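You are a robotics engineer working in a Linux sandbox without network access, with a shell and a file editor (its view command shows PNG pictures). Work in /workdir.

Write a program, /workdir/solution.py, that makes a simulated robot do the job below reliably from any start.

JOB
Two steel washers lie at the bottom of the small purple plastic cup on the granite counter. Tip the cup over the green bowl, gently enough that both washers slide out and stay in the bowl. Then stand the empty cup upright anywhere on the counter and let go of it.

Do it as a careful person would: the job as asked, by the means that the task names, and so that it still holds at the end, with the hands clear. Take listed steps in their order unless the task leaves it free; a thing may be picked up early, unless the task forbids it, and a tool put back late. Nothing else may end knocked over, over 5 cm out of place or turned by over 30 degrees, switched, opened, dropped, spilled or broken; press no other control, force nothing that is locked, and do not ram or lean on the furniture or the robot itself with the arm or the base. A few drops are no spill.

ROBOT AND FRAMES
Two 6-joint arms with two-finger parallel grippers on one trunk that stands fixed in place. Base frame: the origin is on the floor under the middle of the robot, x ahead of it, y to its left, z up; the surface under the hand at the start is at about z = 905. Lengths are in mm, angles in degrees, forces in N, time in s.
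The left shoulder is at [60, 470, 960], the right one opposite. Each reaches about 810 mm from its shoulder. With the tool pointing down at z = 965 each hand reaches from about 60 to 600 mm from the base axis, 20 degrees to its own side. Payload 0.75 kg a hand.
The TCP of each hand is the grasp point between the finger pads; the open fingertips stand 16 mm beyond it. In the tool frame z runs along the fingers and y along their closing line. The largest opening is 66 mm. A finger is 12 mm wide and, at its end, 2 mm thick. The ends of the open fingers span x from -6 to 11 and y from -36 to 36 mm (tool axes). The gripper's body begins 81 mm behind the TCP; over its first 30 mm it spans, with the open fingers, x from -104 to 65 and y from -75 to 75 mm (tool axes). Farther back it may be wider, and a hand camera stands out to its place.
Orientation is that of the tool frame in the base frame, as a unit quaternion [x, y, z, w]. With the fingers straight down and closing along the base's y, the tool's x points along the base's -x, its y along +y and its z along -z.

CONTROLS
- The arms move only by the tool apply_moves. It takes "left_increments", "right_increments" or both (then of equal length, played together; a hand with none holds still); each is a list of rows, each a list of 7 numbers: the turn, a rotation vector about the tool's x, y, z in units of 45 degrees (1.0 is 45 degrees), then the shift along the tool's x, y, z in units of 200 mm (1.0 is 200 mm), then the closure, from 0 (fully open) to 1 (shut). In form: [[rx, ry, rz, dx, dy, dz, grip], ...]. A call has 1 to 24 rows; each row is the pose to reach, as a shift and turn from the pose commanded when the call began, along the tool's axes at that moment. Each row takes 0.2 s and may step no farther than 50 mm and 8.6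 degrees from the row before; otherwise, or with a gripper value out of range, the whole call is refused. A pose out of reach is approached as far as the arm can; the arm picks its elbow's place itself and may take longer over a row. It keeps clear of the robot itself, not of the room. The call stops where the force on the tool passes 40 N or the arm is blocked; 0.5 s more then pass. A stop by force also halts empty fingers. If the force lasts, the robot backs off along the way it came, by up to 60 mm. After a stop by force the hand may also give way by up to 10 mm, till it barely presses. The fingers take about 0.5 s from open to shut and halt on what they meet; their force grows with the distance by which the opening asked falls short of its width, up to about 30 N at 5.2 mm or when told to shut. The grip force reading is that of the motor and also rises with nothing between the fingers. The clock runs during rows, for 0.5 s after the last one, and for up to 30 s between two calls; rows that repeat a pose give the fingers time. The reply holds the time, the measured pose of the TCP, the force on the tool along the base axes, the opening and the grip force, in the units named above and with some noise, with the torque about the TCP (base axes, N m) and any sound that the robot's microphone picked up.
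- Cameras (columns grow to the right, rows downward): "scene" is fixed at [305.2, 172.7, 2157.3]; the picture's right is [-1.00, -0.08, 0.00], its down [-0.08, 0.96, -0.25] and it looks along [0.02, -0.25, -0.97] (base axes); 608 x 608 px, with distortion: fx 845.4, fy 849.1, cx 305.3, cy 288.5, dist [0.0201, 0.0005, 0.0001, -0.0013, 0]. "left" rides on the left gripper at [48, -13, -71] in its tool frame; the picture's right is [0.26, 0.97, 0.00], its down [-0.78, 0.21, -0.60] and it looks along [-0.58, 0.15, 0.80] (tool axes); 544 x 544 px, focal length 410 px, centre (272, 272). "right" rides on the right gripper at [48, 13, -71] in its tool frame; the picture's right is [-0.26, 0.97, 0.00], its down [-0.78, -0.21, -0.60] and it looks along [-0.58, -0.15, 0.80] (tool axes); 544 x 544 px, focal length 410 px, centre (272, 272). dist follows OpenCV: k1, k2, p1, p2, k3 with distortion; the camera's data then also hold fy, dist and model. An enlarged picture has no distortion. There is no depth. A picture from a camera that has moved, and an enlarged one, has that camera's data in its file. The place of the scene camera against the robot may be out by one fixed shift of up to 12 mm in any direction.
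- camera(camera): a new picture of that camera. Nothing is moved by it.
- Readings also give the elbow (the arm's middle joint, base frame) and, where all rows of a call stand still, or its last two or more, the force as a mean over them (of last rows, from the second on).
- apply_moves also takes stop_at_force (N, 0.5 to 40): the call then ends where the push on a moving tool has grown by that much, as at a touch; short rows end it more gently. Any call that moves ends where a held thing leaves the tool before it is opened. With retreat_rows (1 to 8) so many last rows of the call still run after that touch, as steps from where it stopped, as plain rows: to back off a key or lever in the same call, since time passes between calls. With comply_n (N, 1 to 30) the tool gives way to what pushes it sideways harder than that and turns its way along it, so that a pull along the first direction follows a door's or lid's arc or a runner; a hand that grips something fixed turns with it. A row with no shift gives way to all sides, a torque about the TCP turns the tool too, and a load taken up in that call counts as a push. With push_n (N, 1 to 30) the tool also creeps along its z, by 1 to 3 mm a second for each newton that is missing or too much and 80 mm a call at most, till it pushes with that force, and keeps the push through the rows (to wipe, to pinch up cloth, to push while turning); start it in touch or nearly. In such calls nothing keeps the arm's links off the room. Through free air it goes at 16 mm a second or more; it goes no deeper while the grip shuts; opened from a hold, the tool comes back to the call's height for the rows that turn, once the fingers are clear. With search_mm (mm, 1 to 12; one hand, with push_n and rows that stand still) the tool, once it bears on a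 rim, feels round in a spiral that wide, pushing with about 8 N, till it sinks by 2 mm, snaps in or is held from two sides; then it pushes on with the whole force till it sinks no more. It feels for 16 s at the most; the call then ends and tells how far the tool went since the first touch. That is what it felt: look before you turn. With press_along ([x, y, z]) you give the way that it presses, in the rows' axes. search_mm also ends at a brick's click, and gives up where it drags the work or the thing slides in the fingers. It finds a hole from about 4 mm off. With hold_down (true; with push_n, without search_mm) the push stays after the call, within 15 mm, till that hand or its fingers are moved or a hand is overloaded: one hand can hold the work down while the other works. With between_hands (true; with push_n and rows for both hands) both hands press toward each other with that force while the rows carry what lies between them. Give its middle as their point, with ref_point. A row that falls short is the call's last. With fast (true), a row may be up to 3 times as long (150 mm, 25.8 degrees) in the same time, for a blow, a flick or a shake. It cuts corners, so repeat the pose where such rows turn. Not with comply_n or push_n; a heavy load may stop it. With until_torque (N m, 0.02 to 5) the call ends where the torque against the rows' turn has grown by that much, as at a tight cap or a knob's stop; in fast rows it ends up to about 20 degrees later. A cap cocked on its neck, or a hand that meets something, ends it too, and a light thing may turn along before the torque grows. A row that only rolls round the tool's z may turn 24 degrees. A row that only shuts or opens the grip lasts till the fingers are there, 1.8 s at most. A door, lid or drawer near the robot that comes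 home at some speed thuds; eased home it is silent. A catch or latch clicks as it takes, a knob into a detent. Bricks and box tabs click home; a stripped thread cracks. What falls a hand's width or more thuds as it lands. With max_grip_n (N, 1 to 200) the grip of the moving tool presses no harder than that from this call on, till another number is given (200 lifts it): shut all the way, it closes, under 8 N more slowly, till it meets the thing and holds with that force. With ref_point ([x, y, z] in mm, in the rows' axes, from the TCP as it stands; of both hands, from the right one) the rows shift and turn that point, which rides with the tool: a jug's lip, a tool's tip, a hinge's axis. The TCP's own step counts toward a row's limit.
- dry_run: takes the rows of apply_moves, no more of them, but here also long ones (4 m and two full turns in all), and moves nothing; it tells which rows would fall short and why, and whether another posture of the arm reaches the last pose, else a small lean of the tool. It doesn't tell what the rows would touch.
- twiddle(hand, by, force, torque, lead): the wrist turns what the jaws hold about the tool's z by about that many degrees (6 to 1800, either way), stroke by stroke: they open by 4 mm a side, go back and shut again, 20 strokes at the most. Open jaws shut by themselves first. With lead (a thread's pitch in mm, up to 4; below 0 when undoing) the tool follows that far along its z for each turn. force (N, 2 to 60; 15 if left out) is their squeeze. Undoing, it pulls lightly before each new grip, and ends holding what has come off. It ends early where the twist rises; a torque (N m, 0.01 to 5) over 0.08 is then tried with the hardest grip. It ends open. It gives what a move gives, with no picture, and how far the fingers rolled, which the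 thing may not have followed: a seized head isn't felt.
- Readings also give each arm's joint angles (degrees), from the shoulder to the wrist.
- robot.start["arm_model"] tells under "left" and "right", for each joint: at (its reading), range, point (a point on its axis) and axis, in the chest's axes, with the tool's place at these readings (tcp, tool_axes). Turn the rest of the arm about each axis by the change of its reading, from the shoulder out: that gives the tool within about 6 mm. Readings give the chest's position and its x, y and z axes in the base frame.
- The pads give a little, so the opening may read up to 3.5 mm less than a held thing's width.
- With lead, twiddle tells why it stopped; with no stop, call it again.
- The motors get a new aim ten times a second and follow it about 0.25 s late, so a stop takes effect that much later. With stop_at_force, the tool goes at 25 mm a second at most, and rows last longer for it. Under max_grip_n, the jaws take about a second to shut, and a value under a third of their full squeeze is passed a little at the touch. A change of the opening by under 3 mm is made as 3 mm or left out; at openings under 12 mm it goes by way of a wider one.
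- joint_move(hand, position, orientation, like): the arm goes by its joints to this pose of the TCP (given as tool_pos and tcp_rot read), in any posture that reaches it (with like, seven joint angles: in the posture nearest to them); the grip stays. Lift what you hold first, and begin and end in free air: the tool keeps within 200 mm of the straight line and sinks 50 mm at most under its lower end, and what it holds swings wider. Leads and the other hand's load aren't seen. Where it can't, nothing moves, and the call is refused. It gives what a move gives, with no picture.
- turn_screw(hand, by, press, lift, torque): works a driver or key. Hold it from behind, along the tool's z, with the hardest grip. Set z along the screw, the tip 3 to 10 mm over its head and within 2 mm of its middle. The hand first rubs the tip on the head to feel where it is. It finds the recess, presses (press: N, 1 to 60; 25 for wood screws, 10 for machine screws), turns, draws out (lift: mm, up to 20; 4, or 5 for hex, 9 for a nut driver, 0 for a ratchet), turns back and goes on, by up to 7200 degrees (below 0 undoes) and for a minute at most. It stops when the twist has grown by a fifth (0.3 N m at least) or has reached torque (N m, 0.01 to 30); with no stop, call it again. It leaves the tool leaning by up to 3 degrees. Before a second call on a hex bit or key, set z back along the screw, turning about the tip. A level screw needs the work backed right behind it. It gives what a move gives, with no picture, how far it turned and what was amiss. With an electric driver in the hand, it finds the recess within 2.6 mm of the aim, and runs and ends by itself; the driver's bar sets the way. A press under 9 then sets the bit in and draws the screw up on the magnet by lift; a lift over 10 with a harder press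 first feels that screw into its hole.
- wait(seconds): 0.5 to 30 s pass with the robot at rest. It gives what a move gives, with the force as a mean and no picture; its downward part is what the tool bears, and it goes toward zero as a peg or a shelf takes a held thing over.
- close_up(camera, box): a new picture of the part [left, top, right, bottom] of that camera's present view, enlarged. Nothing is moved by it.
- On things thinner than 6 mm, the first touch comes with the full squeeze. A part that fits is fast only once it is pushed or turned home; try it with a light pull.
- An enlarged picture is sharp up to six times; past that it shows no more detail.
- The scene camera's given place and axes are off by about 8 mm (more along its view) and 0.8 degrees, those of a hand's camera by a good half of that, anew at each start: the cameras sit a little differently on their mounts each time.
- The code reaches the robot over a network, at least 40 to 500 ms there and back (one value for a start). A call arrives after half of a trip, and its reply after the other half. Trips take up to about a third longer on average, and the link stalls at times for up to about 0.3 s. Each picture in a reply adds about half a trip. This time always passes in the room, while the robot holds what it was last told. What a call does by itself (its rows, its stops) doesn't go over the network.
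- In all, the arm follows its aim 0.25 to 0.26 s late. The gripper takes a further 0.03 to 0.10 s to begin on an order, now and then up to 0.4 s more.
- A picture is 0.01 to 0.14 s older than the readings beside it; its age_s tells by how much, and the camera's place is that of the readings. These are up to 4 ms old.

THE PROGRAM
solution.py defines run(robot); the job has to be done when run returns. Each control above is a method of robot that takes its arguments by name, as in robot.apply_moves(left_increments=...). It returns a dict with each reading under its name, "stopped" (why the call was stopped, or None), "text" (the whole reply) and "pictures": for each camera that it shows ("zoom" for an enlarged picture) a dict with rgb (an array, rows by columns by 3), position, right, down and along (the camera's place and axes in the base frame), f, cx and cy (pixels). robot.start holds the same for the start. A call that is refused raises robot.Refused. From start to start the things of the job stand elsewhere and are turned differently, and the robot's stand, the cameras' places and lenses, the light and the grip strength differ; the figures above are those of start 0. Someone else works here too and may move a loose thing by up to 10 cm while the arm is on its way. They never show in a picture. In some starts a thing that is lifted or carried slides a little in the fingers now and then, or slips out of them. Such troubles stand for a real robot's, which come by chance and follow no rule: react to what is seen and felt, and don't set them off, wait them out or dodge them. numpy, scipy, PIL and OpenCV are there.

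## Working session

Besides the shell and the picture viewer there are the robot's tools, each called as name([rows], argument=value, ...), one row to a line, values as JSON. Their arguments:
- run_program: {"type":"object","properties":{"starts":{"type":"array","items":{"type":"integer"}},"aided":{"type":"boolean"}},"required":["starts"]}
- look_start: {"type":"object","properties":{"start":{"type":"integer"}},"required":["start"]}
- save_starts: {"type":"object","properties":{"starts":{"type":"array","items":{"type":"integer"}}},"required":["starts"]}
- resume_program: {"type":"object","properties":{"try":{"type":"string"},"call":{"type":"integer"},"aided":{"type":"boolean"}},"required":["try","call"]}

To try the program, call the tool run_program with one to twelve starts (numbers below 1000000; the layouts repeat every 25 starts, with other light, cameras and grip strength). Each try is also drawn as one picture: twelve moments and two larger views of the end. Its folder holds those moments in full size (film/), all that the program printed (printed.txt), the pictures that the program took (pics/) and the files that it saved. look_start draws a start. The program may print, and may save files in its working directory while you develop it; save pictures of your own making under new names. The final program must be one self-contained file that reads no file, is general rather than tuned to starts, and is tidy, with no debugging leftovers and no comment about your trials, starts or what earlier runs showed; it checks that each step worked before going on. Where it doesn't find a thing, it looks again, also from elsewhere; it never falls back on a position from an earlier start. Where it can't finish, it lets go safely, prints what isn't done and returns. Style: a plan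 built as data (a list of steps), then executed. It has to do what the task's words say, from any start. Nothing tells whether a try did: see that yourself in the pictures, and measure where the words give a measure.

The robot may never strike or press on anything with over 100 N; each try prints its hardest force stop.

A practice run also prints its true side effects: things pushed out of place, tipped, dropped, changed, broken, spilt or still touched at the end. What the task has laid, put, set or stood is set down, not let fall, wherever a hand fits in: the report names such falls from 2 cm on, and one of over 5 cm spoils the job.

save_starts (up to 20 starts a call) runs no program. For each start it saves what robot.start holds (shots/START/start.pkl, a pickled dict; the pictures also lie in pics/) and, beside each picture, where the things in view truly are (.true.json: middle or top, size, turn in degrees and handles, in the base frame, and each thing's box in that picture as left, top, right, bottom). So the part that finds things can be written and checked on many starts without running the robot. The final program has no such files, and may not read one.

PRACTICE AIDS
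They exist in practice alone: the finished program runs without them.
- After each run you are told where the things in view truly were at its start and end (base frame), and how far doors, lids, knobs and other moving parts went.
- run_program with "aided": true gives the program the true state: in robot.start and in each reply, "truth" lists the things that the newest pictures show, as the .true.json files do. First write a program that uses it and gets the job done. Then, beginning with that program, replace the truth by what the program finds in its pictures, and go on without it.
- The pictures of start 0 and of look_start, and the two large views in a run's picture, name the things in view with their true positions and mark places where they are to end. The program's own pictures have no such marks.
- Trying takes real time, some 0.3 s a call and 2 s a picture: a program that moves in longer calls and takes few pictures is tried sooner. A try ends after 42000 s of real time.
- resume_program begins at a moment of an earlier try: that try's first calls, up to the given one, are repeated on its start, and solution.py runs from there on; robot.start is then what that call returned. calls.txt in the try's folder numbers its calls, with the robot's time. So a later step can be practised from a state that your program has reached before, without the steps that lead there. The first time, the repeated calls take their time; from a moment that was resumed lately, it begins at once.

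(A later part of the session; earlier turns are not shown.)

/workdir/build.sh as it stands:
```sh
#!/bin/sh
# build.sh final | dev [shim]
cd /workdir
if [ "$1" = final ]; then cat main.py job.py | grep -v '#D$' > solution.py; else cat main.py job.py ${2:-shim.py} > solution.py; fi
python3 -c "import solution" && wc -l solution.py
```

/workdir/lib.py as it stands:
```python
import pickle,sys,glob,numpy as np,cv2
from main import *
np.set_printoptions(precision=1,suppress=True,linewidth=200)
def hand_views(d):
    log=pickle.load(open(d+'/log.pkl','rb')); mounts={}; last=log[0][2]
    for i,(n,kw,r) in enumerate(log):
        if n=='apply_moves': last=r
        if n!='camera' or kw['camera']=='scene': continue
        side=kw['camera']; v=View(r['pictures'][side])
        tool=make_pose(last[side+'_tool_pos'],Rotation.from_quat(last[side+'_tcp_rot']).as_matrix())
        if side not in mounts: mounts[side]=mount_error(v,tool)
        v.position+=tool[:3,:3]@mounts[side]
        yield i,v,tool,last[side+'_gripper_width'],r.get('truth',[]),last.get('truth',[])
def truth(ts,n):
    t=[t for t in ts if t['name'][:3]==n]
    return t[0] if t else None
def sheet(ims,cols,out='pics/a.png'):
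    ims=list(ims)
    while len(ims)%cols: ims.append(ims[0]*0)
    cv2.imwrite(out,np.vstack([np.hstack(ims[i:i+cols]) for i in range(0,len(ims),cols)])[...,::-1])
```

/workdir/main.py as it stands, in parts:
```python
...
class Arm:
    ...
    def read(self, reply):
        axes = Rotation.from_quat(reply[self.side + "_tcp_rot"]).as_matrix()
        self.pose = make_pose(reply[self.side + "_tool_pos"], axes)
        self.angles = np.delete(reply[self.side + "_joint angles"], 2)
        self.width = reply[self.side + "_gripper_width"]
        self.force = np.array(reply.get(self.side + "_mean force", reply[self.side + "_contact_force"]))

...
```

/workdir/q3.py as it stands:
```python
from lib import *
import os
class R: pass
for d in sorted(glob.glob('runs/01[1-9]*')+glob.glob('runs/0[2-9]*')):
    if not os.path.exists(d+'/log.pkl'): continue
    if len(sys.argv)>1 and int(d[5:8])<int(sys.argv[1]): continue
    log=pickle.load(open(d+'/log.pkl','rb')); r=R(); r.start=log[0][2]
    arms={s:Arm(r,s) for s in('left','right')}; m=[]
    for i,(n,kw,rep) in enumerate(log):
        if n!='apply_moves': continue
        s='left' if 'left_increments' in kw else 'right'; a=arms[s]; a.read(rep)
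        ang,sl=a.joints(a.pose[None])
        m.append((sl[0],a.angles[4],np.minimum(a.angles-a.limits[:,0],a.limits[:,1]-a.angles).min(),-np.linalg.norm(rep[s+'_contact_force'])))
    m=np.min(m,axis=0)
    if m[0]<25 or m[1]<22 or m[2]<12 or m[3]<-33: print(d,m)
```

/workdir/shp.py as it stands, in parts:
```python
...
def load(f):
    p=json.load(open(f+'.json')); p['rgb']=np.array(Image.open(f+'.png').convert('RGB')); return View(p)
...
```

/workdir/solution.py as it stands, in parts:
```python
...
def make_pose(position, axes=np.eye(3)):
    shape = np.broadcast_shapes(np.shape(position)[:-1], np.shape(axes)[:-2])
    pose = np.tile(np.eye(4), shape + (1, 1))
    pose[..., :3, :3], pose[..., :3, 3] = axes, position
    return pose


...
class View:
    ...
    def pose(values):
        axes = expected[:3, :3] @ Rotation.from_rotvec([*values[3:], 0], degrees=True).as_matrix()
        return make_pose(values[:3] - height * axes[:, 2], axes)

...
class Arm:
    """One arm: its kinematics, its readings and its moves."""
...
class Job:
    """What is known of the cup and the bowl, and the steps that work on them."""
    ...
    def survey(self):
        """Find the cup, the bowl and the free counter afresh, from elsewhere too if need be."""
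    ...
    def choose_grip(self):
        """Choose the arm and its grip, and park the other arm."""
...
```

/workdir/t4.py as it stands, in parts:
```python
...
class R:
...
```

```bash
cd /workdir && python3 q3.py 18; for d in runs/018*; do echo $d $(grep -h "^plan\|^pour\|^spot\|^Could\|^Held" $d/out.txt | sed -E 's/([0-9]\.[0-9])[0-9]+/\1/g' | tr '\n' '|'); done; grep "^held" runs/018_start203/out.txt
```

```text
runs/018_start255 [ 42.   21.8  13.2 -25.2]
runs/018_start257 [ 18.5  37.7  13.4 -35.3]
runs/018_start202 plan 6.2 left [-0.7 33. ] -47|pour (4.8, -43.9) [ 446.2 -101.4 908.1]|spot 2.4 [453.3 139.6 919.8] 1.9|
runs/018_start203 plan 1.0 left [ 1.9 33. ] -34|pour (1.0, -33.3) [447. -49.7 906.4]|spot 0.4 [453.7 136.6 915.3] 1.7|
runs/018_start250 plan 3.0 right [32.6 33. ] -6|pour (1.7, -2.6) [ 420.5 -174.7 906.1]|spot 3.2 [349.9 139. 912.1] 44.5|
runs/018_start252 plan 5.6 left [ 2.2 33. ] -45|pour (4.6, -43.8) [445. -98.8 907.3]|spot 2.5 [452. 140.5 919. ] 1.9|
runs/018_start254 plan 5.2 left [-104.5 33. ] [386.8 34.5 914. ]|spot 0.0 [395.1 25.2 912.9] -108.0|plan 0.5 right [14.3 33. ] -2|pour (0.4, -2.7) [ 494.2 -115.4 914.9]|spot 0.2 [396.2 26.8 915.6] 13.9|
runs/018_start255 plan 3.4 left [-67.2 33. ] -62|pour (3.4, -63.4) [483.3 -61.4 908.6]|spot 1.3 [538.8 88.9 908.8] -68.5|
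runs/018_start257 plan 1.2 right [21.5 33. ] 3|pour (0.8, 1.7) [ 410.5 -134.6 903.8]|spot 10.1 [498.1 44.5 913.1] 29.5|
runs/018_start260 plan 4.9 left [ 3.1 33. ] [393. 21.1 914. ]|spot 0.0 [382.8 13.2 912.4] 0.2|plan 0.4 right [13.9 33. ] 8|pour (0.4, 6.8) [ 547.5 -105. 911. ]|spot 0.0 [386.7 10.5 915.6] 13.8|
runs/018_start262 plan 3.0 left [11.3 33. ] -40|pour (3.3, -42.5) [ 377.8 -140.4 914.6]|spot 1.1 [394.2 114.3 911.5] -4.7|
runs/018_start265 plan 5.5 left [ 7.1 33. ] [374.7 24.6 914. ]|spot 0.0 [363.5 40.3 911.9] 0.2|plan 0.4 right [17.4 33. ] 0|pour (0.4, -1.8) [ 495.6 -102.3 908.6]|spot 1.2 [375.6 31. 913.9] 15.7|
runs/018_start267 plan 5.5 right [63.9 52. ] 82|pour (0.4, 81.8) [ 420.5 -169.6 920.4]|spot 5.4 [498.1 -54.2 916.2] 63.5|
runs/018_start292 plan 5.4 right [62.5 52. ] 93|pour (0.7, 94.9) [ 417.3 -171.1 921.7]|spot 5.2 [499.4 -54.9 916.1] 63.3|
held [ 23.2   0.2 -14.9] [ 47.9  -0.3 -31.5] centre [454.  135.4 957.9] 1.6
held [ 23.4  -0.  -14.9] [ 47.9  -0.3 -31.4] centre [453.2 136.4 975.1] 2.1
held [ 18.3   0.1 -13.8] [ 48.2  -0.6 -31. ] centre [ 436.5  -48.7 1026.7] 1.7
held [ 17.9   1.  -13.3] [ 48.   -0.4 -31.2] centre [ 431.7  -86.4 1021.7] 57.6
held [ 17.7   0.5 -13.4] [ 47.9  -0.4 -31.5] centre [ 444.3  -91.8 1012. ] 87.9
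held [ 17.2   0.  -13.5] [ 48.1  -0.6 -31.1] centre [ 455.1  -89.7 1017.1] 102.7
held [ 17.6  -0.2 -13.8] [ 48.4  -0.5 -30.7] centre [ 471.7  -71.9 1010.9] 114.1
held [ 18.6  -0.  -13.8] [ 48.3  -0.6 -30.9] centre [ 438.2  -53.3 1053.7] 0.6
held [ 18.3  -0.  -13.8] [ 48.3  -0.5 -30.9] centre [454.7 136.5 981.6] 0.8
held [ 18.4   0.5 -14. ] [ 48.5  -0.4 -30.4] centre [455.7 136.7 957.8] 1.8
```

View /workdir/runs/018_start267/film.png

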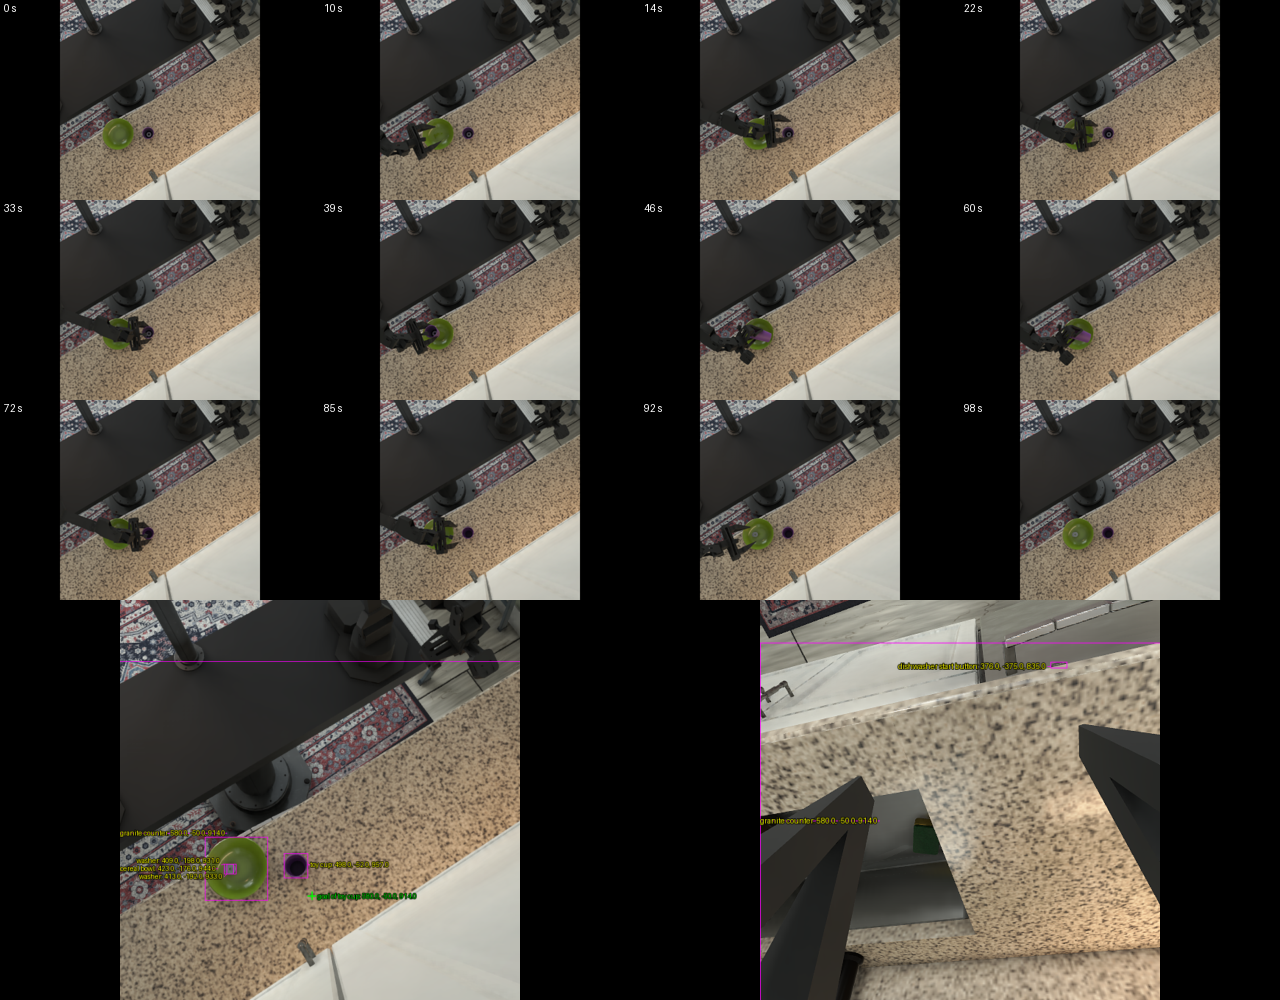

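```bash
cd /workdir && cat > t6.py <<'E'
import pickle,time,sys,io,contextlib,json,numpy as np
from multiprocessing import Pool
import solution as M
from t4 import R
np.set_printoptions(precision=0,suppress=True,linewidth=200)
L=[int(x) for x in sys.argv[1].split(',')]
def one(k):
    n=L[k%len(L)]; rng=np.random.default_rng(k); st=pickle.load(open(f'shots/{n}/start.pkl','rb'))
    T={t['name']:t for m in (n,n+25) if m<40 for c in ('left','right','scene') for t in json.load(open(f'shots/{m}/pics/000_{c}.true.json'))['things']}
    cup=np.array(T['toy cup']['centre']);bowl=np.array(T['cereal bowl']['centre'])
    d=rng.normal(0,18,3); c=cup+d+rng.normal(0,2,3); b=bowl+d+rng.normal(0,2,3)
    M.Arm.park=lambda s: None
    j=M.Job(R(st)); t=time.time(); buf=io.StringIO()
    with contextlib.redirect_stdout(buf):
        j.survey(); j.cup.offset=j.bowl.offset=(c-j.cup.pose[:3,3])*[1,1,0]
        j.cup.pose=M.make_pose([*c[:2],914]); j.bowl.pose=M.make_pose([*b[:2],914])
        try: j.choose_grip()
        except M.Trouble as e: print('NONE')
    return f"{n} {d[:2]} {(c-b)[:2]} | "+buf.getvalue().split('\n')[1]+f' {time.time()-t:.0f}s'
if __name__=='__main__':
    for l in Pool(2).imap(one,range(int(sys.argv[2]))): print(l,flush=True)
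E
timeout 560 python3 t6.py 17 80 > t6.txt; wc -l t6.txt; grep -c NONE t6.txt; sort -t'|' -k2 t6.txt | awk 'NR%3==0 || /NONE/'
```

```text
80 t6.txt
0
17 [-35. -54.] [ 80. 127.] | plan 5.1 right [72. 52.] 66 5s
17 [16. -8.] [ 83. 129.] | plan 5.3 right [62. 52.] 79 4s
17 [-9. -3.] [ 80. 127.] | plan 5.3 right [64. 52.] 82 4s
17 [-14.   4.] [ 77. 126.] | plan 5.3 right [65. 52.] 83 4s
17 [ 15. -54.] [ 77. 124.] | plan 5.4 right [58. 52.] 74 4s
17 [ 13. -18.] [ 71. 122.] | plan 5.4 right [62. 52.] 91 4s
17 [  2. -15.] [ 73. 119.] | plan 5.4 right [62. 52.] 93 4s
17 [ 6. -0.] [ 70. 125.] | plan 5.4 right [63. 52.] 108 4s
17 [-18. -27.] [ 77. 126.] | plan 5.4 right [63. 52.] 79 5s
17 [4. 4.] [ 76. 122.] | plan 5.4 right [63. 52.] 81 4s
17 [-10. -11.] [ 81. 120.] | plan 5.4 right [63. 52.] 94 4s
17 [6. 8.] [ 82. 125.] | plan 5.4 right [64. 52.] 81 4s
17 [-25. -22.] [ 74. 124.] | plan 5.4 right [64. 52.] 94 5s
17 [0. 5.] [ 75. 120.] | plan 5.4 right [64. 52.] 95 4s
17 [-22.   2.] [ 76. 127.] | plan 5.4 right [65. 52.] 83 4s
17 [-9. 22.] [ 79. 123.] | plan 5.4 right [65. 52.] 84 4s
17 [-15.   4.] [ 76. 124.] | plan 5.4 right [65. 52.] 96 4s
17 [-20.   4.] [ 74. 122.] | plan 5.4 right [65. 52.] 96 5s
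17 [10.  4.] [ 71. 124.] | plan 5.5 right [64. 52.] 81 4s
17 [20.  6.] [ 76. 122.] | plan 5.6 right [63. 52.] 80 4s
17 [-10.  32.] [ 77. 123.] | plan 5.7 right [66. 52.] 85 5s
17 [26.  2.] [ 81. 123.] | plan 5.8 right [62. 52.] 80 4s
17 [ 6. 27.] [ 82. 126.] | plan 6.0 right [65. 52.] 83 6s
17 [34. 16.] [ 77. 126.] | plan 6.8 right [63. 52.] 80 9s
17 [-18.  -1.] [ 72. 119.] | plan 7.3 left [-81.  33.] [416.   6. 914.] 14s
17 [-31. -24.] [ 78. 118.] | plan 7.7 right [56. 52.] 109 16s
```

```bash
cd /workdir && timeout 570 python3 t6.py 5,10,15,4,2,7,1,21,19,0,12,14 156 > t6.txt; wc -l t6.txt; grep NONE t6.txt; awk -F'|' '{split($2,a," "); if (a[2]>6.5) print}' t6.txt
```

```text
156 t6.txt
10 [ 33. -55.] [ -6. 195.] | plan 8.0 left [-20.  33.] [417.  -8. 914.] 19s
7 [20.  6.] [ 72. 181.] | plan 11.1 left [-12.  33.] -45 14s
5 [53.  1.] [ 63. 150.] | plan 9.5 left [-65.  33.] [441.  69. 914.] 12s
7 [29.  9.] [ 64. 184.] | plan 13.9 left [-11.  33.] -44 13s
2 [  1. -29.] [ 18. 250.] | plan 8.8 right [44. 33.] -1 13s
2 [  3. -15.] [ 17. 258.] | plan 10.4 left [-83.  33.] [492.  15. 914.] 15s
7 [30. -2.] [ 73. 180.] | plan 12.8 left [-12.  33.] [475.  78. 914.] 11s
```

```bash
cd /workdir && cat > q4.py <<'E'
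import glob,re,numpy as np
np.set_printoptions(precision=0,suppress=True,linewidth=220)
for d in sorted(glob.glob('runs/009*')+glob.glob('runs/01[1-9]*')+glob.glob('runs/0[2-9]*')):
    try: txt=open(d+'/out.txt').read()
    except: continue
    if 'Emulated slip' in txt: continue
    for part in txt.split('== pick up')[1:]:
        rows=[]
        for l in part.split('\n'):
            if l.startswith('held'):
                v=[float(x) for x in re.findall(r'-?\d+\.?\d*',l)]
                m=np.array(v[:3]); a=np.array(v[3:6])/57.3
                p=np.array([2,0,1.])-m            # pad relative to the mouth
                down=-p@a; n=np.array([-a[2],0,a[0]])
                rows.append((down,p@n,np.degrees(np.arctan2(-a[2],a[0]))))
        rows=np.array(rows)
        if len(rows) and np.abs(rows-rows[0]).max()>5: print(d[5:],'below rim',rows[:,0],'past axis',rows[:,1],'pitch',rows[:,2])
E
python3 q4.py
```

```text
009_start102 below rim [26. 26. 27. 27. 27. 26. 27. 31. 30. 30.] past axis [2. 2. 3. 3. 3. 3. 4. 6. 6. 7.] pitch [33. 33. 36. 36. 36. 36. 34. 40. 39. 38.]
009_start103 below rim [27. 27. 27. 27. 27. 28. 27. 38. 37. 41.] past axis [ 1.  1.  5.  5.  7.  7.  8. 13. 13. 14.] pitch [33. 33. 33. 34. 36. 36. 35. 41. 41. 40.]
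009_start32 below rim [28. 28. 20. 23. 24. 26. 26. 24. 24. 25. 25. 25.] past axis [ 1.  1.  3.  4.  6.  6.  6.  8. 11. 11. 11. 11.] pitch [34. 34. 47. 51. 54. 59. 60. 58. 59. 59. 59. 60.]
011_start107 below rim [26. 27. 27. 27. 28. 29. 29. 29. 29. 29.] past axis [2. 2. 5. 4. 4. 3. 3. 7. 7. 7.] pitch [33. 33. 34. 35. 35. 34. 34. 35. 35. 35.]
011_start112 below rim [31. 32. 24. 25. 24. 24. 24. 25. 25. 25.] past axis [-0. -0.  2.  1.  2.  2.  2.  1.  2.  2.] pitch [33. 33. 36. 37. 37. 37. 36. 37. 37. 36.]
011_start113 below rim [27. 27. 27. 26. 26. 26. 26. 27. 27. 43.] past axis [-2. -2. -2. -1. -2. -2. -1. -2. -2.  6.] pitch [33. 33. 33. 33. 33. 34. 33. 33. 33. 26.]
011_start114 below rim [28. 29. 28. 29. 30. 30. 31. 28. 28. 30.] past axis [2. 2. 2. 1. 1. 2. 1. 5. 5. 8.] pitch [33. 33. 33. 33. 34. 33. 33. 33. 33. 34.]
011_start32 below rim [27. 21. 27. 27. 28. 28. 33. 31. 37. 43.] past axis [-0.  0.  1. -0. -0. -1. -1.  0. -0. -0.] pitch [33. 45. 47. 47. 47. 47. 49. 50. 53. 55.]
012_start118 below rim [26. 27. 26. 29. 28. 29. 28. 33. 34. 35.] past axis [ 1.  2.  1.  6.  6.  6.  6. 11. 12. 12.] pitch [33. 33. 33. 36. 37. 36. 36. 41. 43. 43.]
012_start120 below rim [28. 28. 28. 30. 30. 33. 33. 31. 33. 33.] past axis [ 0.  0. -0.  2.  1.  4.  4.  5.  9.  8.] pitch [34. 34. 34. 36. 35. 35. 35. 36. 38. 37.]
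012_start122 below rim [29. 29. 24. 25. 25. 25. 29. 29. 32. 32.] past axis [0. 0. 2. 3. 3. 3. 6. 5. 9. 9.] pitch [33. 33. 35. 33. 33. 33. 32. 33. 36. 35.]
013_start129 below rim [25. 25. 25. 26. 26. 26. 27. 31. 32. 32.] past axis [ 1.  1.  0. -0. -1. -1. -0.  7. 10. 10.] pitch [33. 33. 33. 34. 34. 33. 33. 38. 40. 38.]
013_start131 below rim [31. 31. 26. 25. 26. 27. 27. 26. 30. 30.] past axis [-0. -1.  1.  1.  3.  3.  3.  3. 11. 11.] pitch [33. 33. 35. 35. 36. 35. 35. 36. 40. 39.]
013_start132 below rim [28. 28. 31. 31. 32. 32. 34. 33. 40. 49.] past axis [0. 1. 1. 1. 1. 1. 1. 2. 5. 6.] pitch [34. 34. 36. 36. 36. 36. 38. 38. 45. 42.]
013_start133 below rim [30. 30. 26. 26. 27. 27. 27. 30. 34. 33.] past axis [ 1.  0.  2.  6.  8.  8.  8. 11. 13. 13.] pitch [32. 32. 35. 36. 40. 39. 39. 43. 44. 42.]
013_start138 below rim [28. 19. 19. 19. 20. 19. 19. 20. 20. 20.] past axis [ 1.  4.  5.  9.  9. 10.  9.  9.  9.  9.] pitch [33. 33. 33. 36. 36. 36. 36. 37. 37. 37.]
015_start201 below rim [28. 28. 28. 29. 30. 30. 30. 30. 30. 30.] past axis [0. 0. 1. 1. 2. 2. 2. 5. 7. 7.] pitch [33. 33. 33. 33. 33. 33. 33. 33. 34. 33.]
015_start203 below rim [30. 24. 26. 28. 28.] past axis [ 2.  3.  8. 11. 12.] pitch [33. 44. 49. 51. 50.]
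015_start203 below rim [27. 27. 29. 29. 28. 28. 28. 31. 37. 37.] past axis [ 2.  3.  7.  7.  7.  7.  7.  9. 12. 12.] pitch [33. 33. 36. 36. 36. 36. 35. 39. 43. 43.]
015_start204 below rim [26. 26. 17. 17.] past axis [1. 1. 4. 4.] pitch [31. 31. 43. 41.]
015_start204 below rim [28. 29. 19. 20. 21. 21. 22. 20. 21. 21.] past axis [1. 1. 3. 2. 2. 2. 4. 5. 4. 5.] pitch [33. 34. 36. 36. 35. 36. 36. 36. 37. 36.]
015_start206 below rim [27. 28. 22. 22. 23. 23. 23. 22. 22. 22.] past axis [1. 1. 3. 3. 3. 3. 3. 3. 3. 4.] pitch [33. 33. 33. 34. 33. 33. 33. 34. 34. 33.]
016_start212 below rim [28. 28. 28. 29. 31. 31. 32. 33. 34. 34.] past axis [ 2.  1.  1.  2.  2.  3.  5. 11. 11. 12.] pitch [33. 33. 33. 36. 35. 35. 37. 41. 43. 41.]
016_start213 below rim [26. 27. 27. 26. 27. 27. 29. 32. 30. 30.] past axis [ 4.  3.  5.  5.  7.  7. 10.  9.  9.  9.] pitch [33. 33. 33. 34. 36. 35. 37. 38. 38. 37.]
016_start215 below rim [29. 29. 29. 28. 28. 28. 29. 32. 32. 32.] past axis [2. 2. 3. 3. 2. 3. 3. 6. 6. 7.] pitch [33. 33. 33. 33. 34. 33. 33. 33. 34. 33.]
016_start221 below rim [28. 27. 28. 27. 28. 28. 28. 30. 30. 30.] past axis [1. 1. 1. 2. 2. 2. 3. 5. 6. 7.] pitch [33. 33. 34. 33. 36. 35. 34. 38. 38. 37.]
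016_start222 below rim [28. 25. 25. 24. 25. 27. 27. 41. 40. 40.] past axis [ 1.  1.  1.  2.  1.  5.  5. 12. 13. 13.] pitch [33. 36. 36. 36. 36. 38. 38. 48. 47. 46.]
017_start12233 below rim [29. 29. 30. 30. 30. 30. 31. 34. 36. 36.] past axis [ 1.  1.  5.  6.  6.  5.  7.  8. 12. 12.] pitch [33. 32. 36. 36. 35. 36. 38. 39. 41. 40.]
017_start650232 below rim [27. 27. 18. 18. 18. 20. 21. 22. 22. 22.] past axis [1. 1. 2. 2. 3. 5. 5. 6. 6. 7.] pitch [33. 33. 35. 35. 34. 38. 37. 39. 40. 39.]
017_start8231 below rim [28. 29. 29. 29. 31. 31. 31. 29. 31. 31.] past axis [ 1.  1.  0. -0.  1.  1.  1.  5.  8.  8.] pitch [33. 33. 33. 33. 33. 33. 33. 31. 34. 33.]
018_start203 below rim [26. 27. 22. 21. 21. 21. 21. 22. 22. 22.] past axis [2. 2. 4. 3. 3. 4. 4. 4. 4. 4.] pitch [33. 33. 33. 33. 33. 33. 32. 33. 33. 32.]
018_start250 below rim [27. 27. 27. 27. 28. 29. 37. 41. 46. 46.] past axis [1. 1. 1. 0. 2. 2. 6. 8. 9. 8.] pitch [33. 33. 33. 34. 33. 33. 26. 27. 26. 26.]
018_start257 below rim [29. 29. 21. 21. 22. 23. 23. 22. 22. 22.] past axis [1. 1. 3. 1. 1. 2. 3. 4. 4. 4.] pitch [34. 34. 46. 45. 46. 49. 48. 49. 50. 49.]
018_start265 below rim [27. 27. 22. 22.] past axis [2. 2. 3. 3.] pitch [33. 33. 32. 31.]
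018_start265 below rim [26. 28. 27. 27. 28. 28. 29. 29. 29. 29.] past axis [1. 4. 5. 4. 5. 4. 4. 6. 6. 6.] pitch [33. 36. 36. 36. 35. 35. 35. 37. 37. 37.]
```

```bash
cd /workdir && sed 's/^_CASES = .*/_CASES = [("pick_up","bowl",True),("look_into_cup","bowl",True),("look_into_bowl","cup",True),("choose_grip","cup",True),("choose_grip","bowl",True),("carry_to_bowl","bowl",True),("look_into_cup","cup",True)]/' shim2.py > shim3.py && ./build.sh dev shim3.py
```

```text
1036 solution.py
```

run_program(starts=[300,302,303,304,305,307,310,312,315,317,321,324], aided=true)

```text
start 300: the program ran to its end; ended at 134 s after 80 calls; force stops 0; side effects: none; picture: runs/019_start300/film.png
truly, at the start (base frame, mm): toy cup middle [354.0, 140.0, 957.0], turned -90.0 degrees; cereal bowl middle [432.0, -173.0, 944.0], turned 159.0 degrees; washer middle [354.0, 140.0, 921.0], turned -90.0 degrees; granite counter top [480.0, 0.0, 914.0], turned -90.0 degrees
truly, at the end (base frame, mm): toy cup middle [356.0, 142.0, 957.0], turned -90.0 degrees; cereal bowl middle [432.0, -173.0, 944.0], turned 159.0 degrees; washer middle [463.0, -176.0, 933.0], turned 118.0 degrees; washer middle [446.0, -160.0, 931.0], turned 102.0 degrees; granite counter top [480.0, 0.0, 914.0], turned -90.0 degrees
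truly, parts that move: narrow cabinet drawer slides from 0 (shut) to 400 (open) mm: 0 at the start, 0 to 0 on the way, 0 at the end; garbage disposal switch turns from -24 (shut) to 24 (open) degrees: -24 at the start, -24 to -24 on the way, -24 at the end
Emulated move after look_into_cup cup [-56.1 -61.    0. ] tracked
Could not close in on the cup: the cup does not stand where it did.
Done: both washers are in the bowl and the empty cup stands on the counter.

start 302: the program ran to its end; ended at 175 s after 112 calls; force stops 0; side effects: none; picture: runs/019_start302/film.png
truly, at the start (base frame, mm): toy cup middle [450.0, 140.0, 957.0], turned -90.0 degrees; cereal bowl middle [438.0, -112.0, 944.0], turned -132.0 degrees; washer middle [450.0, 140.0, 921.0], turned -90.0 degrees; granite counter top [580.0, 0.0, 914.0], turned -90.0 degrees; dishwasher start button middle [376.0, -325.0, 835.0], slid to -0.0 (shut 0.0, open 3.0)
truly, at the end (base frame, mm): toy cup middle [418.0, 65.0, 957.0], turned -84.0 degrees; cereal bowl middle [438.0, -112.0, 944.0], turned -132.0 degrees; washer middle [455.0, -114.0, 931.0], turned 57.0 degrees; washer middle [428.0, -120.0, 931.0], turned 65.0 degrees; granite counter top [580.0, 0.0, 914.0], turned -90.0 degrees; dishwasher start button middle [376.0, -325.0, 835.0], slid to -0.0 (shut 0.0, open 3.0)
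truly, parts that move: dishwasher start button slides from 0 (shut) to 3 (open) mm: -0 at the start, -0 to -0 on the way, -0 at the end; narrow cabinet drawer slides from 0 (shut) to 400 (open) mm: 0 at the start, 0 to 0 on the way, 0 at the end
Emulated move after look_into_cup cup [-68.7  -0.7   0. ] tracked
Could not close in on the cup: the cup does not stand where it did.
Done: both washers are in the bowl and the empty cup stands on the counter.

start 303: the program ran to its end; ended at 102 s after 72 calls; force stops 0; side effects: none; picture: runs/019_start303/film.png
truly, at the start (base frame, mm): toy cup middle [450.0, 132.0, 957.0], turned -90.0 degrees; cereal bowl middle [443.0, -60.0, 944.0], turned -169.0 degrees; washer middle [450.0, 132.0, 921.0], turned -90.0 degrees; granite counter top [530.0, -150.0, 914.0], turned -90.0 degrees; toaster cancel button middle [566.0, 649.0, 961.0], slid to -0.0 (shut 0.0, open 3.0); toaster lever middle [655.0, 685.0, 1023.0], slid to -0.0 (shut 0.0, open 60.0)
truly, at the end (base frame, mm): toy cup middle [451.0, 131.0, 957.0], turned -91.0 degrees; cereal bowl middle [443.0, -60.0, 944.0], turned -169.0 degrees; washer middle [455.0, -66.0, 932.0], turned 168.0 degrees; washer middle [461.0, -51.0, 931.0], turned 83.0 degrees; granite counter top [530.0, -150.0, 914.0], turned -90.0 degrees
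truly, parts that move: toaster cancel button slides from 0 (shut) to 3 (open) mm: -0 at the start, -0 to -0 on the way, -0 at the end; toaster lever slides from 0 (shut) to 60 (open) mm: -0 at the start, -0 to -0 on the way, -0 at the end; narrow cabinet drawer slides from 0 (shut) to 400 (open) mm: 0 at the start, 0 to 0 on the way, 0 at the end
Emulated move after choose_grip bowl [54.4 -5.1  0. ] tracked
Could not look into the bowl: something has been moved.
Done: both washers are in the bowl and the empty cup stands on the counter.

start 304: the program ran to its end; ended at 145 s after 99 calls; force stops 0; side effects: none; picture: runs/019_start304/film.png
truly, at the start (base frame, mm): toy cup middle [450.0, 197.0, 957.0], turned -90.0 degrees; cereal bowl middle [490.0, -118.0, 944.0], turned 162.0 degrees; washer middle [450.0, 197.0, 921.0], turned -90.0 degrees; granite counter top [530.0, -50.0, 914.0], turned -90.0 degrees
truly, at the end (base frame, mm): toy cup middle [394.0, 20.0, 957.0], turned -95.0 degrees; cereal bowl middle [490.0, -118.0, 944.0], turned 162.0 degrees; washer middle [461.0, -112.0, 931.0], turned -79.0 degrees; washer middle [485.0, -107.0, 931.0], turned -60.0 degrees; granite counter top [530.0, -50.0, 914.0], turned -90.0 degrees
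truly, parts that move: narrow cabinet drawer slides from 0 (shut) to 400 (open) mm: 0 at the start, 0 to 0 on the way, 0 at the end
Emulated move after choose_grip cup [-27.9  54.5   0. ] tracked
Could not look into the cup: something has been moved.
Done: both washers are in the bowl and the empty cup stands on the counter.

start 305: the program ran to its end; ended at 86 s after 61 calls; force stops 0; side effects: none; picture: runs/019_start305/film.png
truly, at the start (base frame, mm): toy cup middle [545.0, 90.0, 957.0], turned -90.0 degrees; cereal bowl middle [483.0, -58.0, 944.0], turned 9.0 degrees; washer middle [545.0, 90.0, 921.0], turned -90.0 degrees; granite counter top [530.0, -50.0, 914.0], turned -90.0 degrees
truly, at the end (base frame, mm): toy cup middle [546.0, 90.0, 957.0], turned -90.0 degrees; cereal bowl middle [483.0, -58.0, 944.0], turned 8.0 degrees; washer middle [481.0, -49.0, 932.0], turned 51.0 degrees; washer middle [466.0, -39.0, 931.0], turned 53.0 degrees; granite counter top [530.0, -50.0, 914.0], turned -90.0 degrees
truly, parts that move: narrow cabinet drawer slides from 0 (shut) to 400 (open) mm: 0 at the start, 0 to 0 on the way, 0 at the end
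Emulated move after pick_up bowl [43.7 75.7  0. ] tracked
Done: both washers are in the bowl and the empty cup stands on the counter.

start 307: the program ran to its end; ended at 132 s after 74 calls; force stops 0; side effects: none; picture: runs/019_start307/film.png
truly, at the start (base frame, mm): toy cup middle [500.0, 52.0, 957.0], turned -90.0 degrees; cereal bowl middle [427.0, -131.0, 944.0], turned -87.0 degrees; washer middle [500.0, 52.0, 921.0], turned -90.0 degrees; granite counter top [580.0, -50.0, 914.0], turned -90.0 degrees; dishwasher start button middle [376.0, -375.0, 835.0], slid to -0.0 (shut 0.0, open 3.0)
truly, at the end (base frame, mm): toy cup middle [500.0, 52.0, 957.0], turned -88.0 degrees; cereal bowl middle [427.0, -131.0, 944.0], turned -87.0 degrees; washer middle [408.0, -150.0, 931.0], turned -127.0 degrees; washer middle [423.0, -154.0, 932.0], turned -137.0 degrees; granite counter top [580.0, -50.0, 914.0], turned -90.0 degrees; dishwasher start button middle [376.0, -375.0, 835.0], slid to -0.0 (shut 0.0, open 3.0)
truly, parts that move: dishwasher start button slides from 0 (shut) to 3 (open) mm: -0 at the start, -0 to -0 on the way, -0 at the end; narrow cabinet drawer slides from 0 (shut) to 400 (open) mm: 0 at the start, 0 to 0 on the way, 0 at the end
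Emulated move after choose_grip cup [43.8 51.7  0. ] tracked
Could not look into the bowl: something has been moved.
Done: both washers are in the bowl and the empty cup stands on the counter.

start 310: the program ran to its end; ended at 226 s after 154 calls; force stops 0; side effects: none; picture: runs/019_start310/film.png
truly, at the start (base frame, mm): toy cup middle [544.0, 90.0, 957.0], turned -90.0 degrees; cereal bowl middle [546.0, -102.0, 944.0], turned -2.0 degrees; washer middle [544.0, 90.0, 921.0], turned -90.0 degrees; granite counter top [480.0, -50.0, 914.0], turned -90.0 degrees
truly, at the end (base frame, mm): toy cup middle [420.0, 8.0, 957.0], turned -91.0 degrees; cereal bowl middle [546.0, -102.0, 944.0], turned -2.0 degrees; washer middle [542.0, -98.0, 933.0], turned 133.0 degrees; washer middle [551.0, -98.0, 931.0], turned 77.0 degrees; granite counter top [480.0, -50.0, 914.0], turned -90.0 degrees
Emulated move after carry_to_bowl bowl [-11.9 -79.2   0. ] tracked
Could not tip the cup: the bowl has been moved.
Done: both washers are in the bowl and the empty cup stands on the counter.

start 312: the program ran to its end; ended at 141 s after 95 calls; force stops 0; side effects: none; picture: runs/019_start312/film.png
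truly, at the start (base frame, mm): toy cup middle [400.0, 119.0, 957.0], turned -90.0 degrees; cereal bowl middle [386.0, -130.0, 944.0], turned 116.0 degrees; washer middle [400.0, 119.0, 921.0], turned -90.0 degrees; granite counter top [480.0, 100.0, 914.0], turned -90.0 degrees; narrow cabinet drawer middle [481.0, 487.0, 775.0], slid to 0.0 (shut 0.0, open 400.0)
truly, at the end (base frame, mm): toy cup middle [401.0, 119.0, 957.0], turned -106.0 degrees; cereal bowl middle [386.0, -130.0, 944.0], turned 116.0 degrees; washer middle [382.0, -122.0, 932.0], turned 74.0 degrees; washer middle [369.0, -109.0, 931.0], turned 79.0 degrees; granite counter top [480.0, 100.0, 914.0], turned -90.0 degrees
truly, parts that move: narrow cabinet drawer slides from 0 (shut) to 400 (open) mm: 0 at the start, 0 to 0 on the way, 0 at the end
Emulated move after look_into_bowl cup [17.5 85.2  0. ] tracked
Could not look into the cup: something has been moved.
Could not look into the cup: the cup is out of this arm's reach.
Done: both washers are in the bowl and the empty cup stands on the counter.

start 315: the program ran to its end; ended at 181 s after 114 calls; force stops 0; side effects: none; picture: runs/019_start315/film.png
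truly, at the start (base frame, mm): toy cup middle [547.0, 140.0, 957.0], turned -90.0 degrees; cereal bowl middle [496.0, -90.0, 944.0], turned -84.0 degrees; washer middle [547.0, 140.0, 921.0], turned -90.0 degrees; granite counter top [480.0, 0.0, 914.0], turned -90.0 degrees; narrow cabinet drawer middle [481.0, 387.0, 775.0], slid to 0.0 (shut 0.0, open 400.0); toaster cancel button middle [516.0, 799.0, 961.0], slid to -0.0 (shut 0.0, open 3.0)
truly, at the end (base frame, mm): toy cup middle [371.0, 47.0, 957.0], turned -100.0 degrees; cereal bowl middle [496.0, -90.0, 944.0], turned -84.0 degrees; washer middle [472.0, -73.0, 933.0], turned -109.0 degrees; washer middle [484.0, -69.0, 931.0], turned 125.0 degrees; granite counter top [480.0, 0.0, 914.0], turned -90.0 degrees
truly, parts that move: narrow cabinet drawer slides from 0 (shut) to 400 (open) mm: 0 at the start, 0 to 0 on the way, 0 at the end; toaster cancel button slides from 0 (shut) to 3 (open) mm: -0 at the start, -0 to -0 on the way, -0 at the end; garbage disposal switch turns from -24 (shut) to 24 (open) degrees: -24 at the start, -24 to -24 on the way, -24 at the end
Emulated move after look_into_cup cup [-31.5  42.6   0. ] tracked
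Could not close in on the cup: the cup does not stand where it did.
Done: both washers are in the bowl and the empty cup stands on the counter.

start 317: the program ran to its end; ended at 118 s after 70 calls; force stops 0; side effects: none; picture: runs/019_start317/film.png
truly, at the start (base frame, mm): toy cup middle [500.0, -52.0, 957.0], turned -90.0 degrees; cereal bowl middle [423.0, -176.0, 944.0], turned -96.0 degrees; washer middle [500.0, -52.0, 921.0], turned -90.0 degrees; granite counter top [580.0, -50.0, 914.0], turned -90.0 degrees; dishwasher start button middle [376.0, -375.0, 835.0], slid to -0.0 (shut 0.0, open 3.0)
truly, at the end (base frame, mm): toy cup middle [501.0, -54.0, 957.0], turned -90.0 degrees; cereal bowl middle [423.0, -176.0, 944.0], turned -96.0 degrees; washer middle [422.0, -193.0, 933.0], turned -51.0 degrees; washer middle [414.0, -205.0, 931.0], turned -89.0 degrees; granite counter top [580.0, -50.0, 914.0], turned -90.0 degrees; dishwasher start button middle [376.0, -375.0, 835.0], slid to -0.0 (shut 0.0, open 3.0)
truly, parts that move: dishwasher start button slides from 0 (shut) to 3 (open) mm: -0 at the start, -0 to -0 on the way, -0 at the end; narrow cabinet drawer slides from 0 (shut) to 400 (open) mm: 0 at the start, 0 to 0 on the way, 0 at the end
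Emulated move after look_into_cup cup [91. 34.  0.] tracked
Could not close in on the cup: the cup is out of this arm's reach.
Done: both washers are in the bowl and the empty cup stands on the counter.

start 321: the program ran to its end; ended at 124 s after 83 calls; force stops 0; side effects: none; picture: runs/019_start321/film.png
truly, at the start (base frame, mm): toy cup middle [523.0, 90.0, 957.0], turned -90.0 degrees; cereal bowl middle [415.0, -71.0, 944.0], turned 19.0 degrees; washer middle [523.0, 90.0, 921.0], turned -90.0 degrees
truly, at the end (base frame, mm): toy cup middle [526.0, 91.0, 957.0], turned -89.0 degrees; cereal bowl middle [415.0, -71.0, 944.0], turned 19.0 degrees; washer middle [443.0, -78.0, 931.0], turned -142.0 degrees; washer middle [418.0, -90.0, 931.0], turned -148.0 degrees; granite counter top [480.0, -50.0, 914.0], turned -90.0 degrees
Emulated move after look_into_cup cup [36.6 -2.8  0. ] tracked
Could not close in on the cup: the cup does not stand where it did.
Done: both washers are in the bowl and the empty cup stands on the counter.

start 324: the program ran to its end; ended at 118 s after 72 calls; force stops 0; side effects: none; picture: runs/019_start324/film.png
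truly, at the start (base frame, mm): toy cup middle [400.0, 73.0, 957.0], turned -90.0 degrees; cereal bowl middle [524.0, -110.0, 944.0], turned -40.0 degrees; washer middle [400.0, 73.0, 921.0], turned -90.0 degrees; granite counter top [480.0, -200.0, 914.0], turned -90.0 degrees; toaster cancel button middle [516.0, 599.0, 961.0], slid to -0.0 (shut 0.0, open 3.0); toaster dial middle [510.0, 669.0, 961.0], turned to 120.0 degrees (shut 0.0, open 240.0); toaster lever middle [605.0, 635.0, 1023.0], slid to -0.0 (shut 0.0, open 60.0); toaster middle [645.0, 635.0, 1001.0], turned -90.0 degrees
truly, at the end (base frame, mm): toy cup middle [403.0, 72.0, 957.0], turned -83.0 degrees; cereal bowl middle [524.0, -110.0, 944.0], turned -40.0 degrees; washer middle [532.0, -103.0, 933.0], turned -135.0 degrees; washer middle [531.0, -111.0, 931.0], turned -134.0 degrees; granite counter top [480.0, -200.0, 914.0], turned -90.0 degrees; toaster cancel button middle [516.0, 599.0, 961.0], slid to -0.0 (shut 0.0, open 3.0); toaster dial middle [510.0, 669.0, 961.0], turned to 120.0 degrees (shut 0.0, open 240.0); toaster lever middle [605.0, 635.0, 1023.0], slid to -0.0 (shut 0.0, open 60.0); toaster middle [645.0, 635.0, 1001.0], turned -90.0 degrees
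truly, parts that move: toaster cancel button slides from 0 (shut) to 3 (open) mm: -0 at the start, -0 to -0 on the way, -0 at the end; toaster dial turns from 0 (shut) to 240 (open) degrees: 120 at the start, 120 to 120 on the way, 120 at the end; toaster lever slides from 0 (shut) to 60 (open) mm: -0 at the start, -0 to -0 on the way, -0 at the end
Emulated move after choose_grip bowl [-89.3  11.5   0. ] tracked
Could not look into the bowl: something has been moved.
Done: both washers are in the bowl and the empty cup stands on the counter.
```

```bash
cd /workdir && grep -v "^  #" runs/019_start312/out.txt | cut -c1-150
```

```text
== find the cup and the bowl
survey [391.3 129.4 914. ] [ 374.6 -113.2  914. ]
== choose a grip
plan 1.7 left [ 9.2 33. ] -42
== look into the bowl
mount [-0.4 -1.5 -1.8]
bowl [ 379.1 -137.4  974.3] [-0.8  3.7 57.2] [  4.4 -24.2   0.3]
mount [-0.4 -1.5 -1.8]
bowl [ 379.1 -137.6  975.1] [ 1.2  3.7 57.2] [ 0.1 -0.2  0.8]
steel 0.31
Emulated move after look_into_bowl cup [17.5 85.2  0. ] tracked
== look into the cup
mount [-0.4  0.  -1.9]
cup [399.  123.5 986.5] [ 8.6 38.3 41.7] [-13.  -62.8 -13.7]
Could not look into the cup: something has been moved.
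== free the hand
== park the left arm
== park the right arm
== find the cup and the bowl
survey [381.5  38.2 914. ] [ 377.6 -141.4  914. ]
== choose a grip
plan 0.5 right [15.7 33. ] -1
== look into the bowl
mount [-6.4  0.4  2.2]
bowl [ 381.7 -117.2  977.9] [-2.6  2.2 57.2] [ 4.  24.2  3.9]
mount [-6.8  0.4  1.9]
bowl [ 383.3 -117.8  978.1] [-2.5  0.4 57.2] [ 1.6 -0.6  0.3]
steel 0.0
== look into the cup
mount [-6.8  0.4  2.3]
cup [ 391.8  130.3 1002.4] [-2.1  0.1 57.3] [ 2.1 68.9 -0.8]
Could not look into the cup: the cup is out of this arm's reach.
== park the left arm
== park the right arm
== find the cup and the bowl
survey [391.8 130.3 914. ] [ 385.9 -118.4  914. ]
== choose a grip
plan 1.7 left [ 9.3 33. ] -42
== look into the bowl
mount [-0.7 -1.5 -1.6]
bowl [ 378.9 -137.7  975.1] [-1.6  2.7 57.2] [ -7.1 -19.3   1.1]
mount [-0.4 -1.5 -1.9]
bowl [ 379.3 -137.4  974.9] [ 1.5  4.  57.1] [ 0.4  0.2 -0.2]
steel 0.34
== look into the cup
mount [ 0.  -0.4 -1.5]
cup [394.9 112.7 997.4] [ 0.6  3.1 57.2] [11.3  5.6 -2.7]
empty False
== close in on the cup
mount [ 0.  -1.1 -1.9]
cup [394.5 114.  996. ] [ 0.8  3.3 57.2] [-0.3  1.3 -1.4]
cup [394.8 117.6 995.1] [ 1.1  3.3 57.2] [ 0.3  3.6 -0.8]
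cup [394.8 118.5 996. ] [ 0.9  3.3 57.2] [-0.1  0.9  0.8]
cup [394.4 119.1 996.4] [ 0.4  3.2 57.2] [-0.4  0.6  0.5]
== pick up the cup
held [ 25.2  -0.  -15.8] [ 47.8  -0.  -31.6] centre [394.8 116.3 954.1] 3.5
held [ 25.3  -0.2 -15.6] [ 47.7   0.1 -31.7] centre [394.2 115.9 977. ] 3.7
== carry the cup to the bowl
pour (3.1710339936668466, -42.551080937806404) [ 377.7 -141.6  915.1]
held [ 25.3  -0.1 -15.7] [ 47.9  -0.  -31.5] centre [ 375.1 -127.1 1038.6] 4.0
under [ 0.2  3.2 -0. ]
== tip the cup
held [ 24.6   0.5 -15.8] [ 47.5   0.2 -32. ] centre [ 363.6 -160.7 1025.3] 62.8
held [ 24.7   0.4 -15.6] [ 47.5   0.1 -32. ] centre [ 375.1 -167.  1010. ] 91.5
held [ 24.4  -0.2 -15.2] [ 47.6  -0.2 -31.9] centre [ 385.  -167.  1013.4] 105.9
held [ 24.7  -0.2 -15.1] [ 48.   -0.1 -31.3] centre [ 403.6 -153.9 1006.3] 115.6
held [ 25.9  -0.1 -16. ] [ 47.8  -0.2 -31.6] centre [ 374.2 -125.4 1055.1] 5.0
== set the cup down
spot 1.2500693347065024 [393.7 114.3 911.6] -4.824803830484896
held [ 25.4  -0.2 -15.8] [ 47.6  -0.2 -31.9] centre [392.8 118.6 975.7] 4.1
held [ 26.1  -0.1 -16.2] [ 48.2  -0.6 -31. ] centre [394.9 117.1 954.6] 3.6
== let go of the cup
cup [395.2 114.  996.8] [ 1.5  3.3 57.2] [-0.4 -5.6 -0.2]
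== check that the cup is empty
mount [ 0.4 -1.5 -2.7]
cup [395.  112.2 998.7] [-1.7  2.8 57.2] [-0.2 -1.7  1.9]
empty True
== check that the washers are in the bowl
mount [-0.4 -2.2 -2.2]
bowl [ 378.6 -137.4  975.9] [ 0.7  3.7 57.2] [-0.9 -3.2  1. ]
steel 2.19
== park the left arm
== park the right arm
Done: both washers are in the bowl and the empty cup stands on the counter.
```

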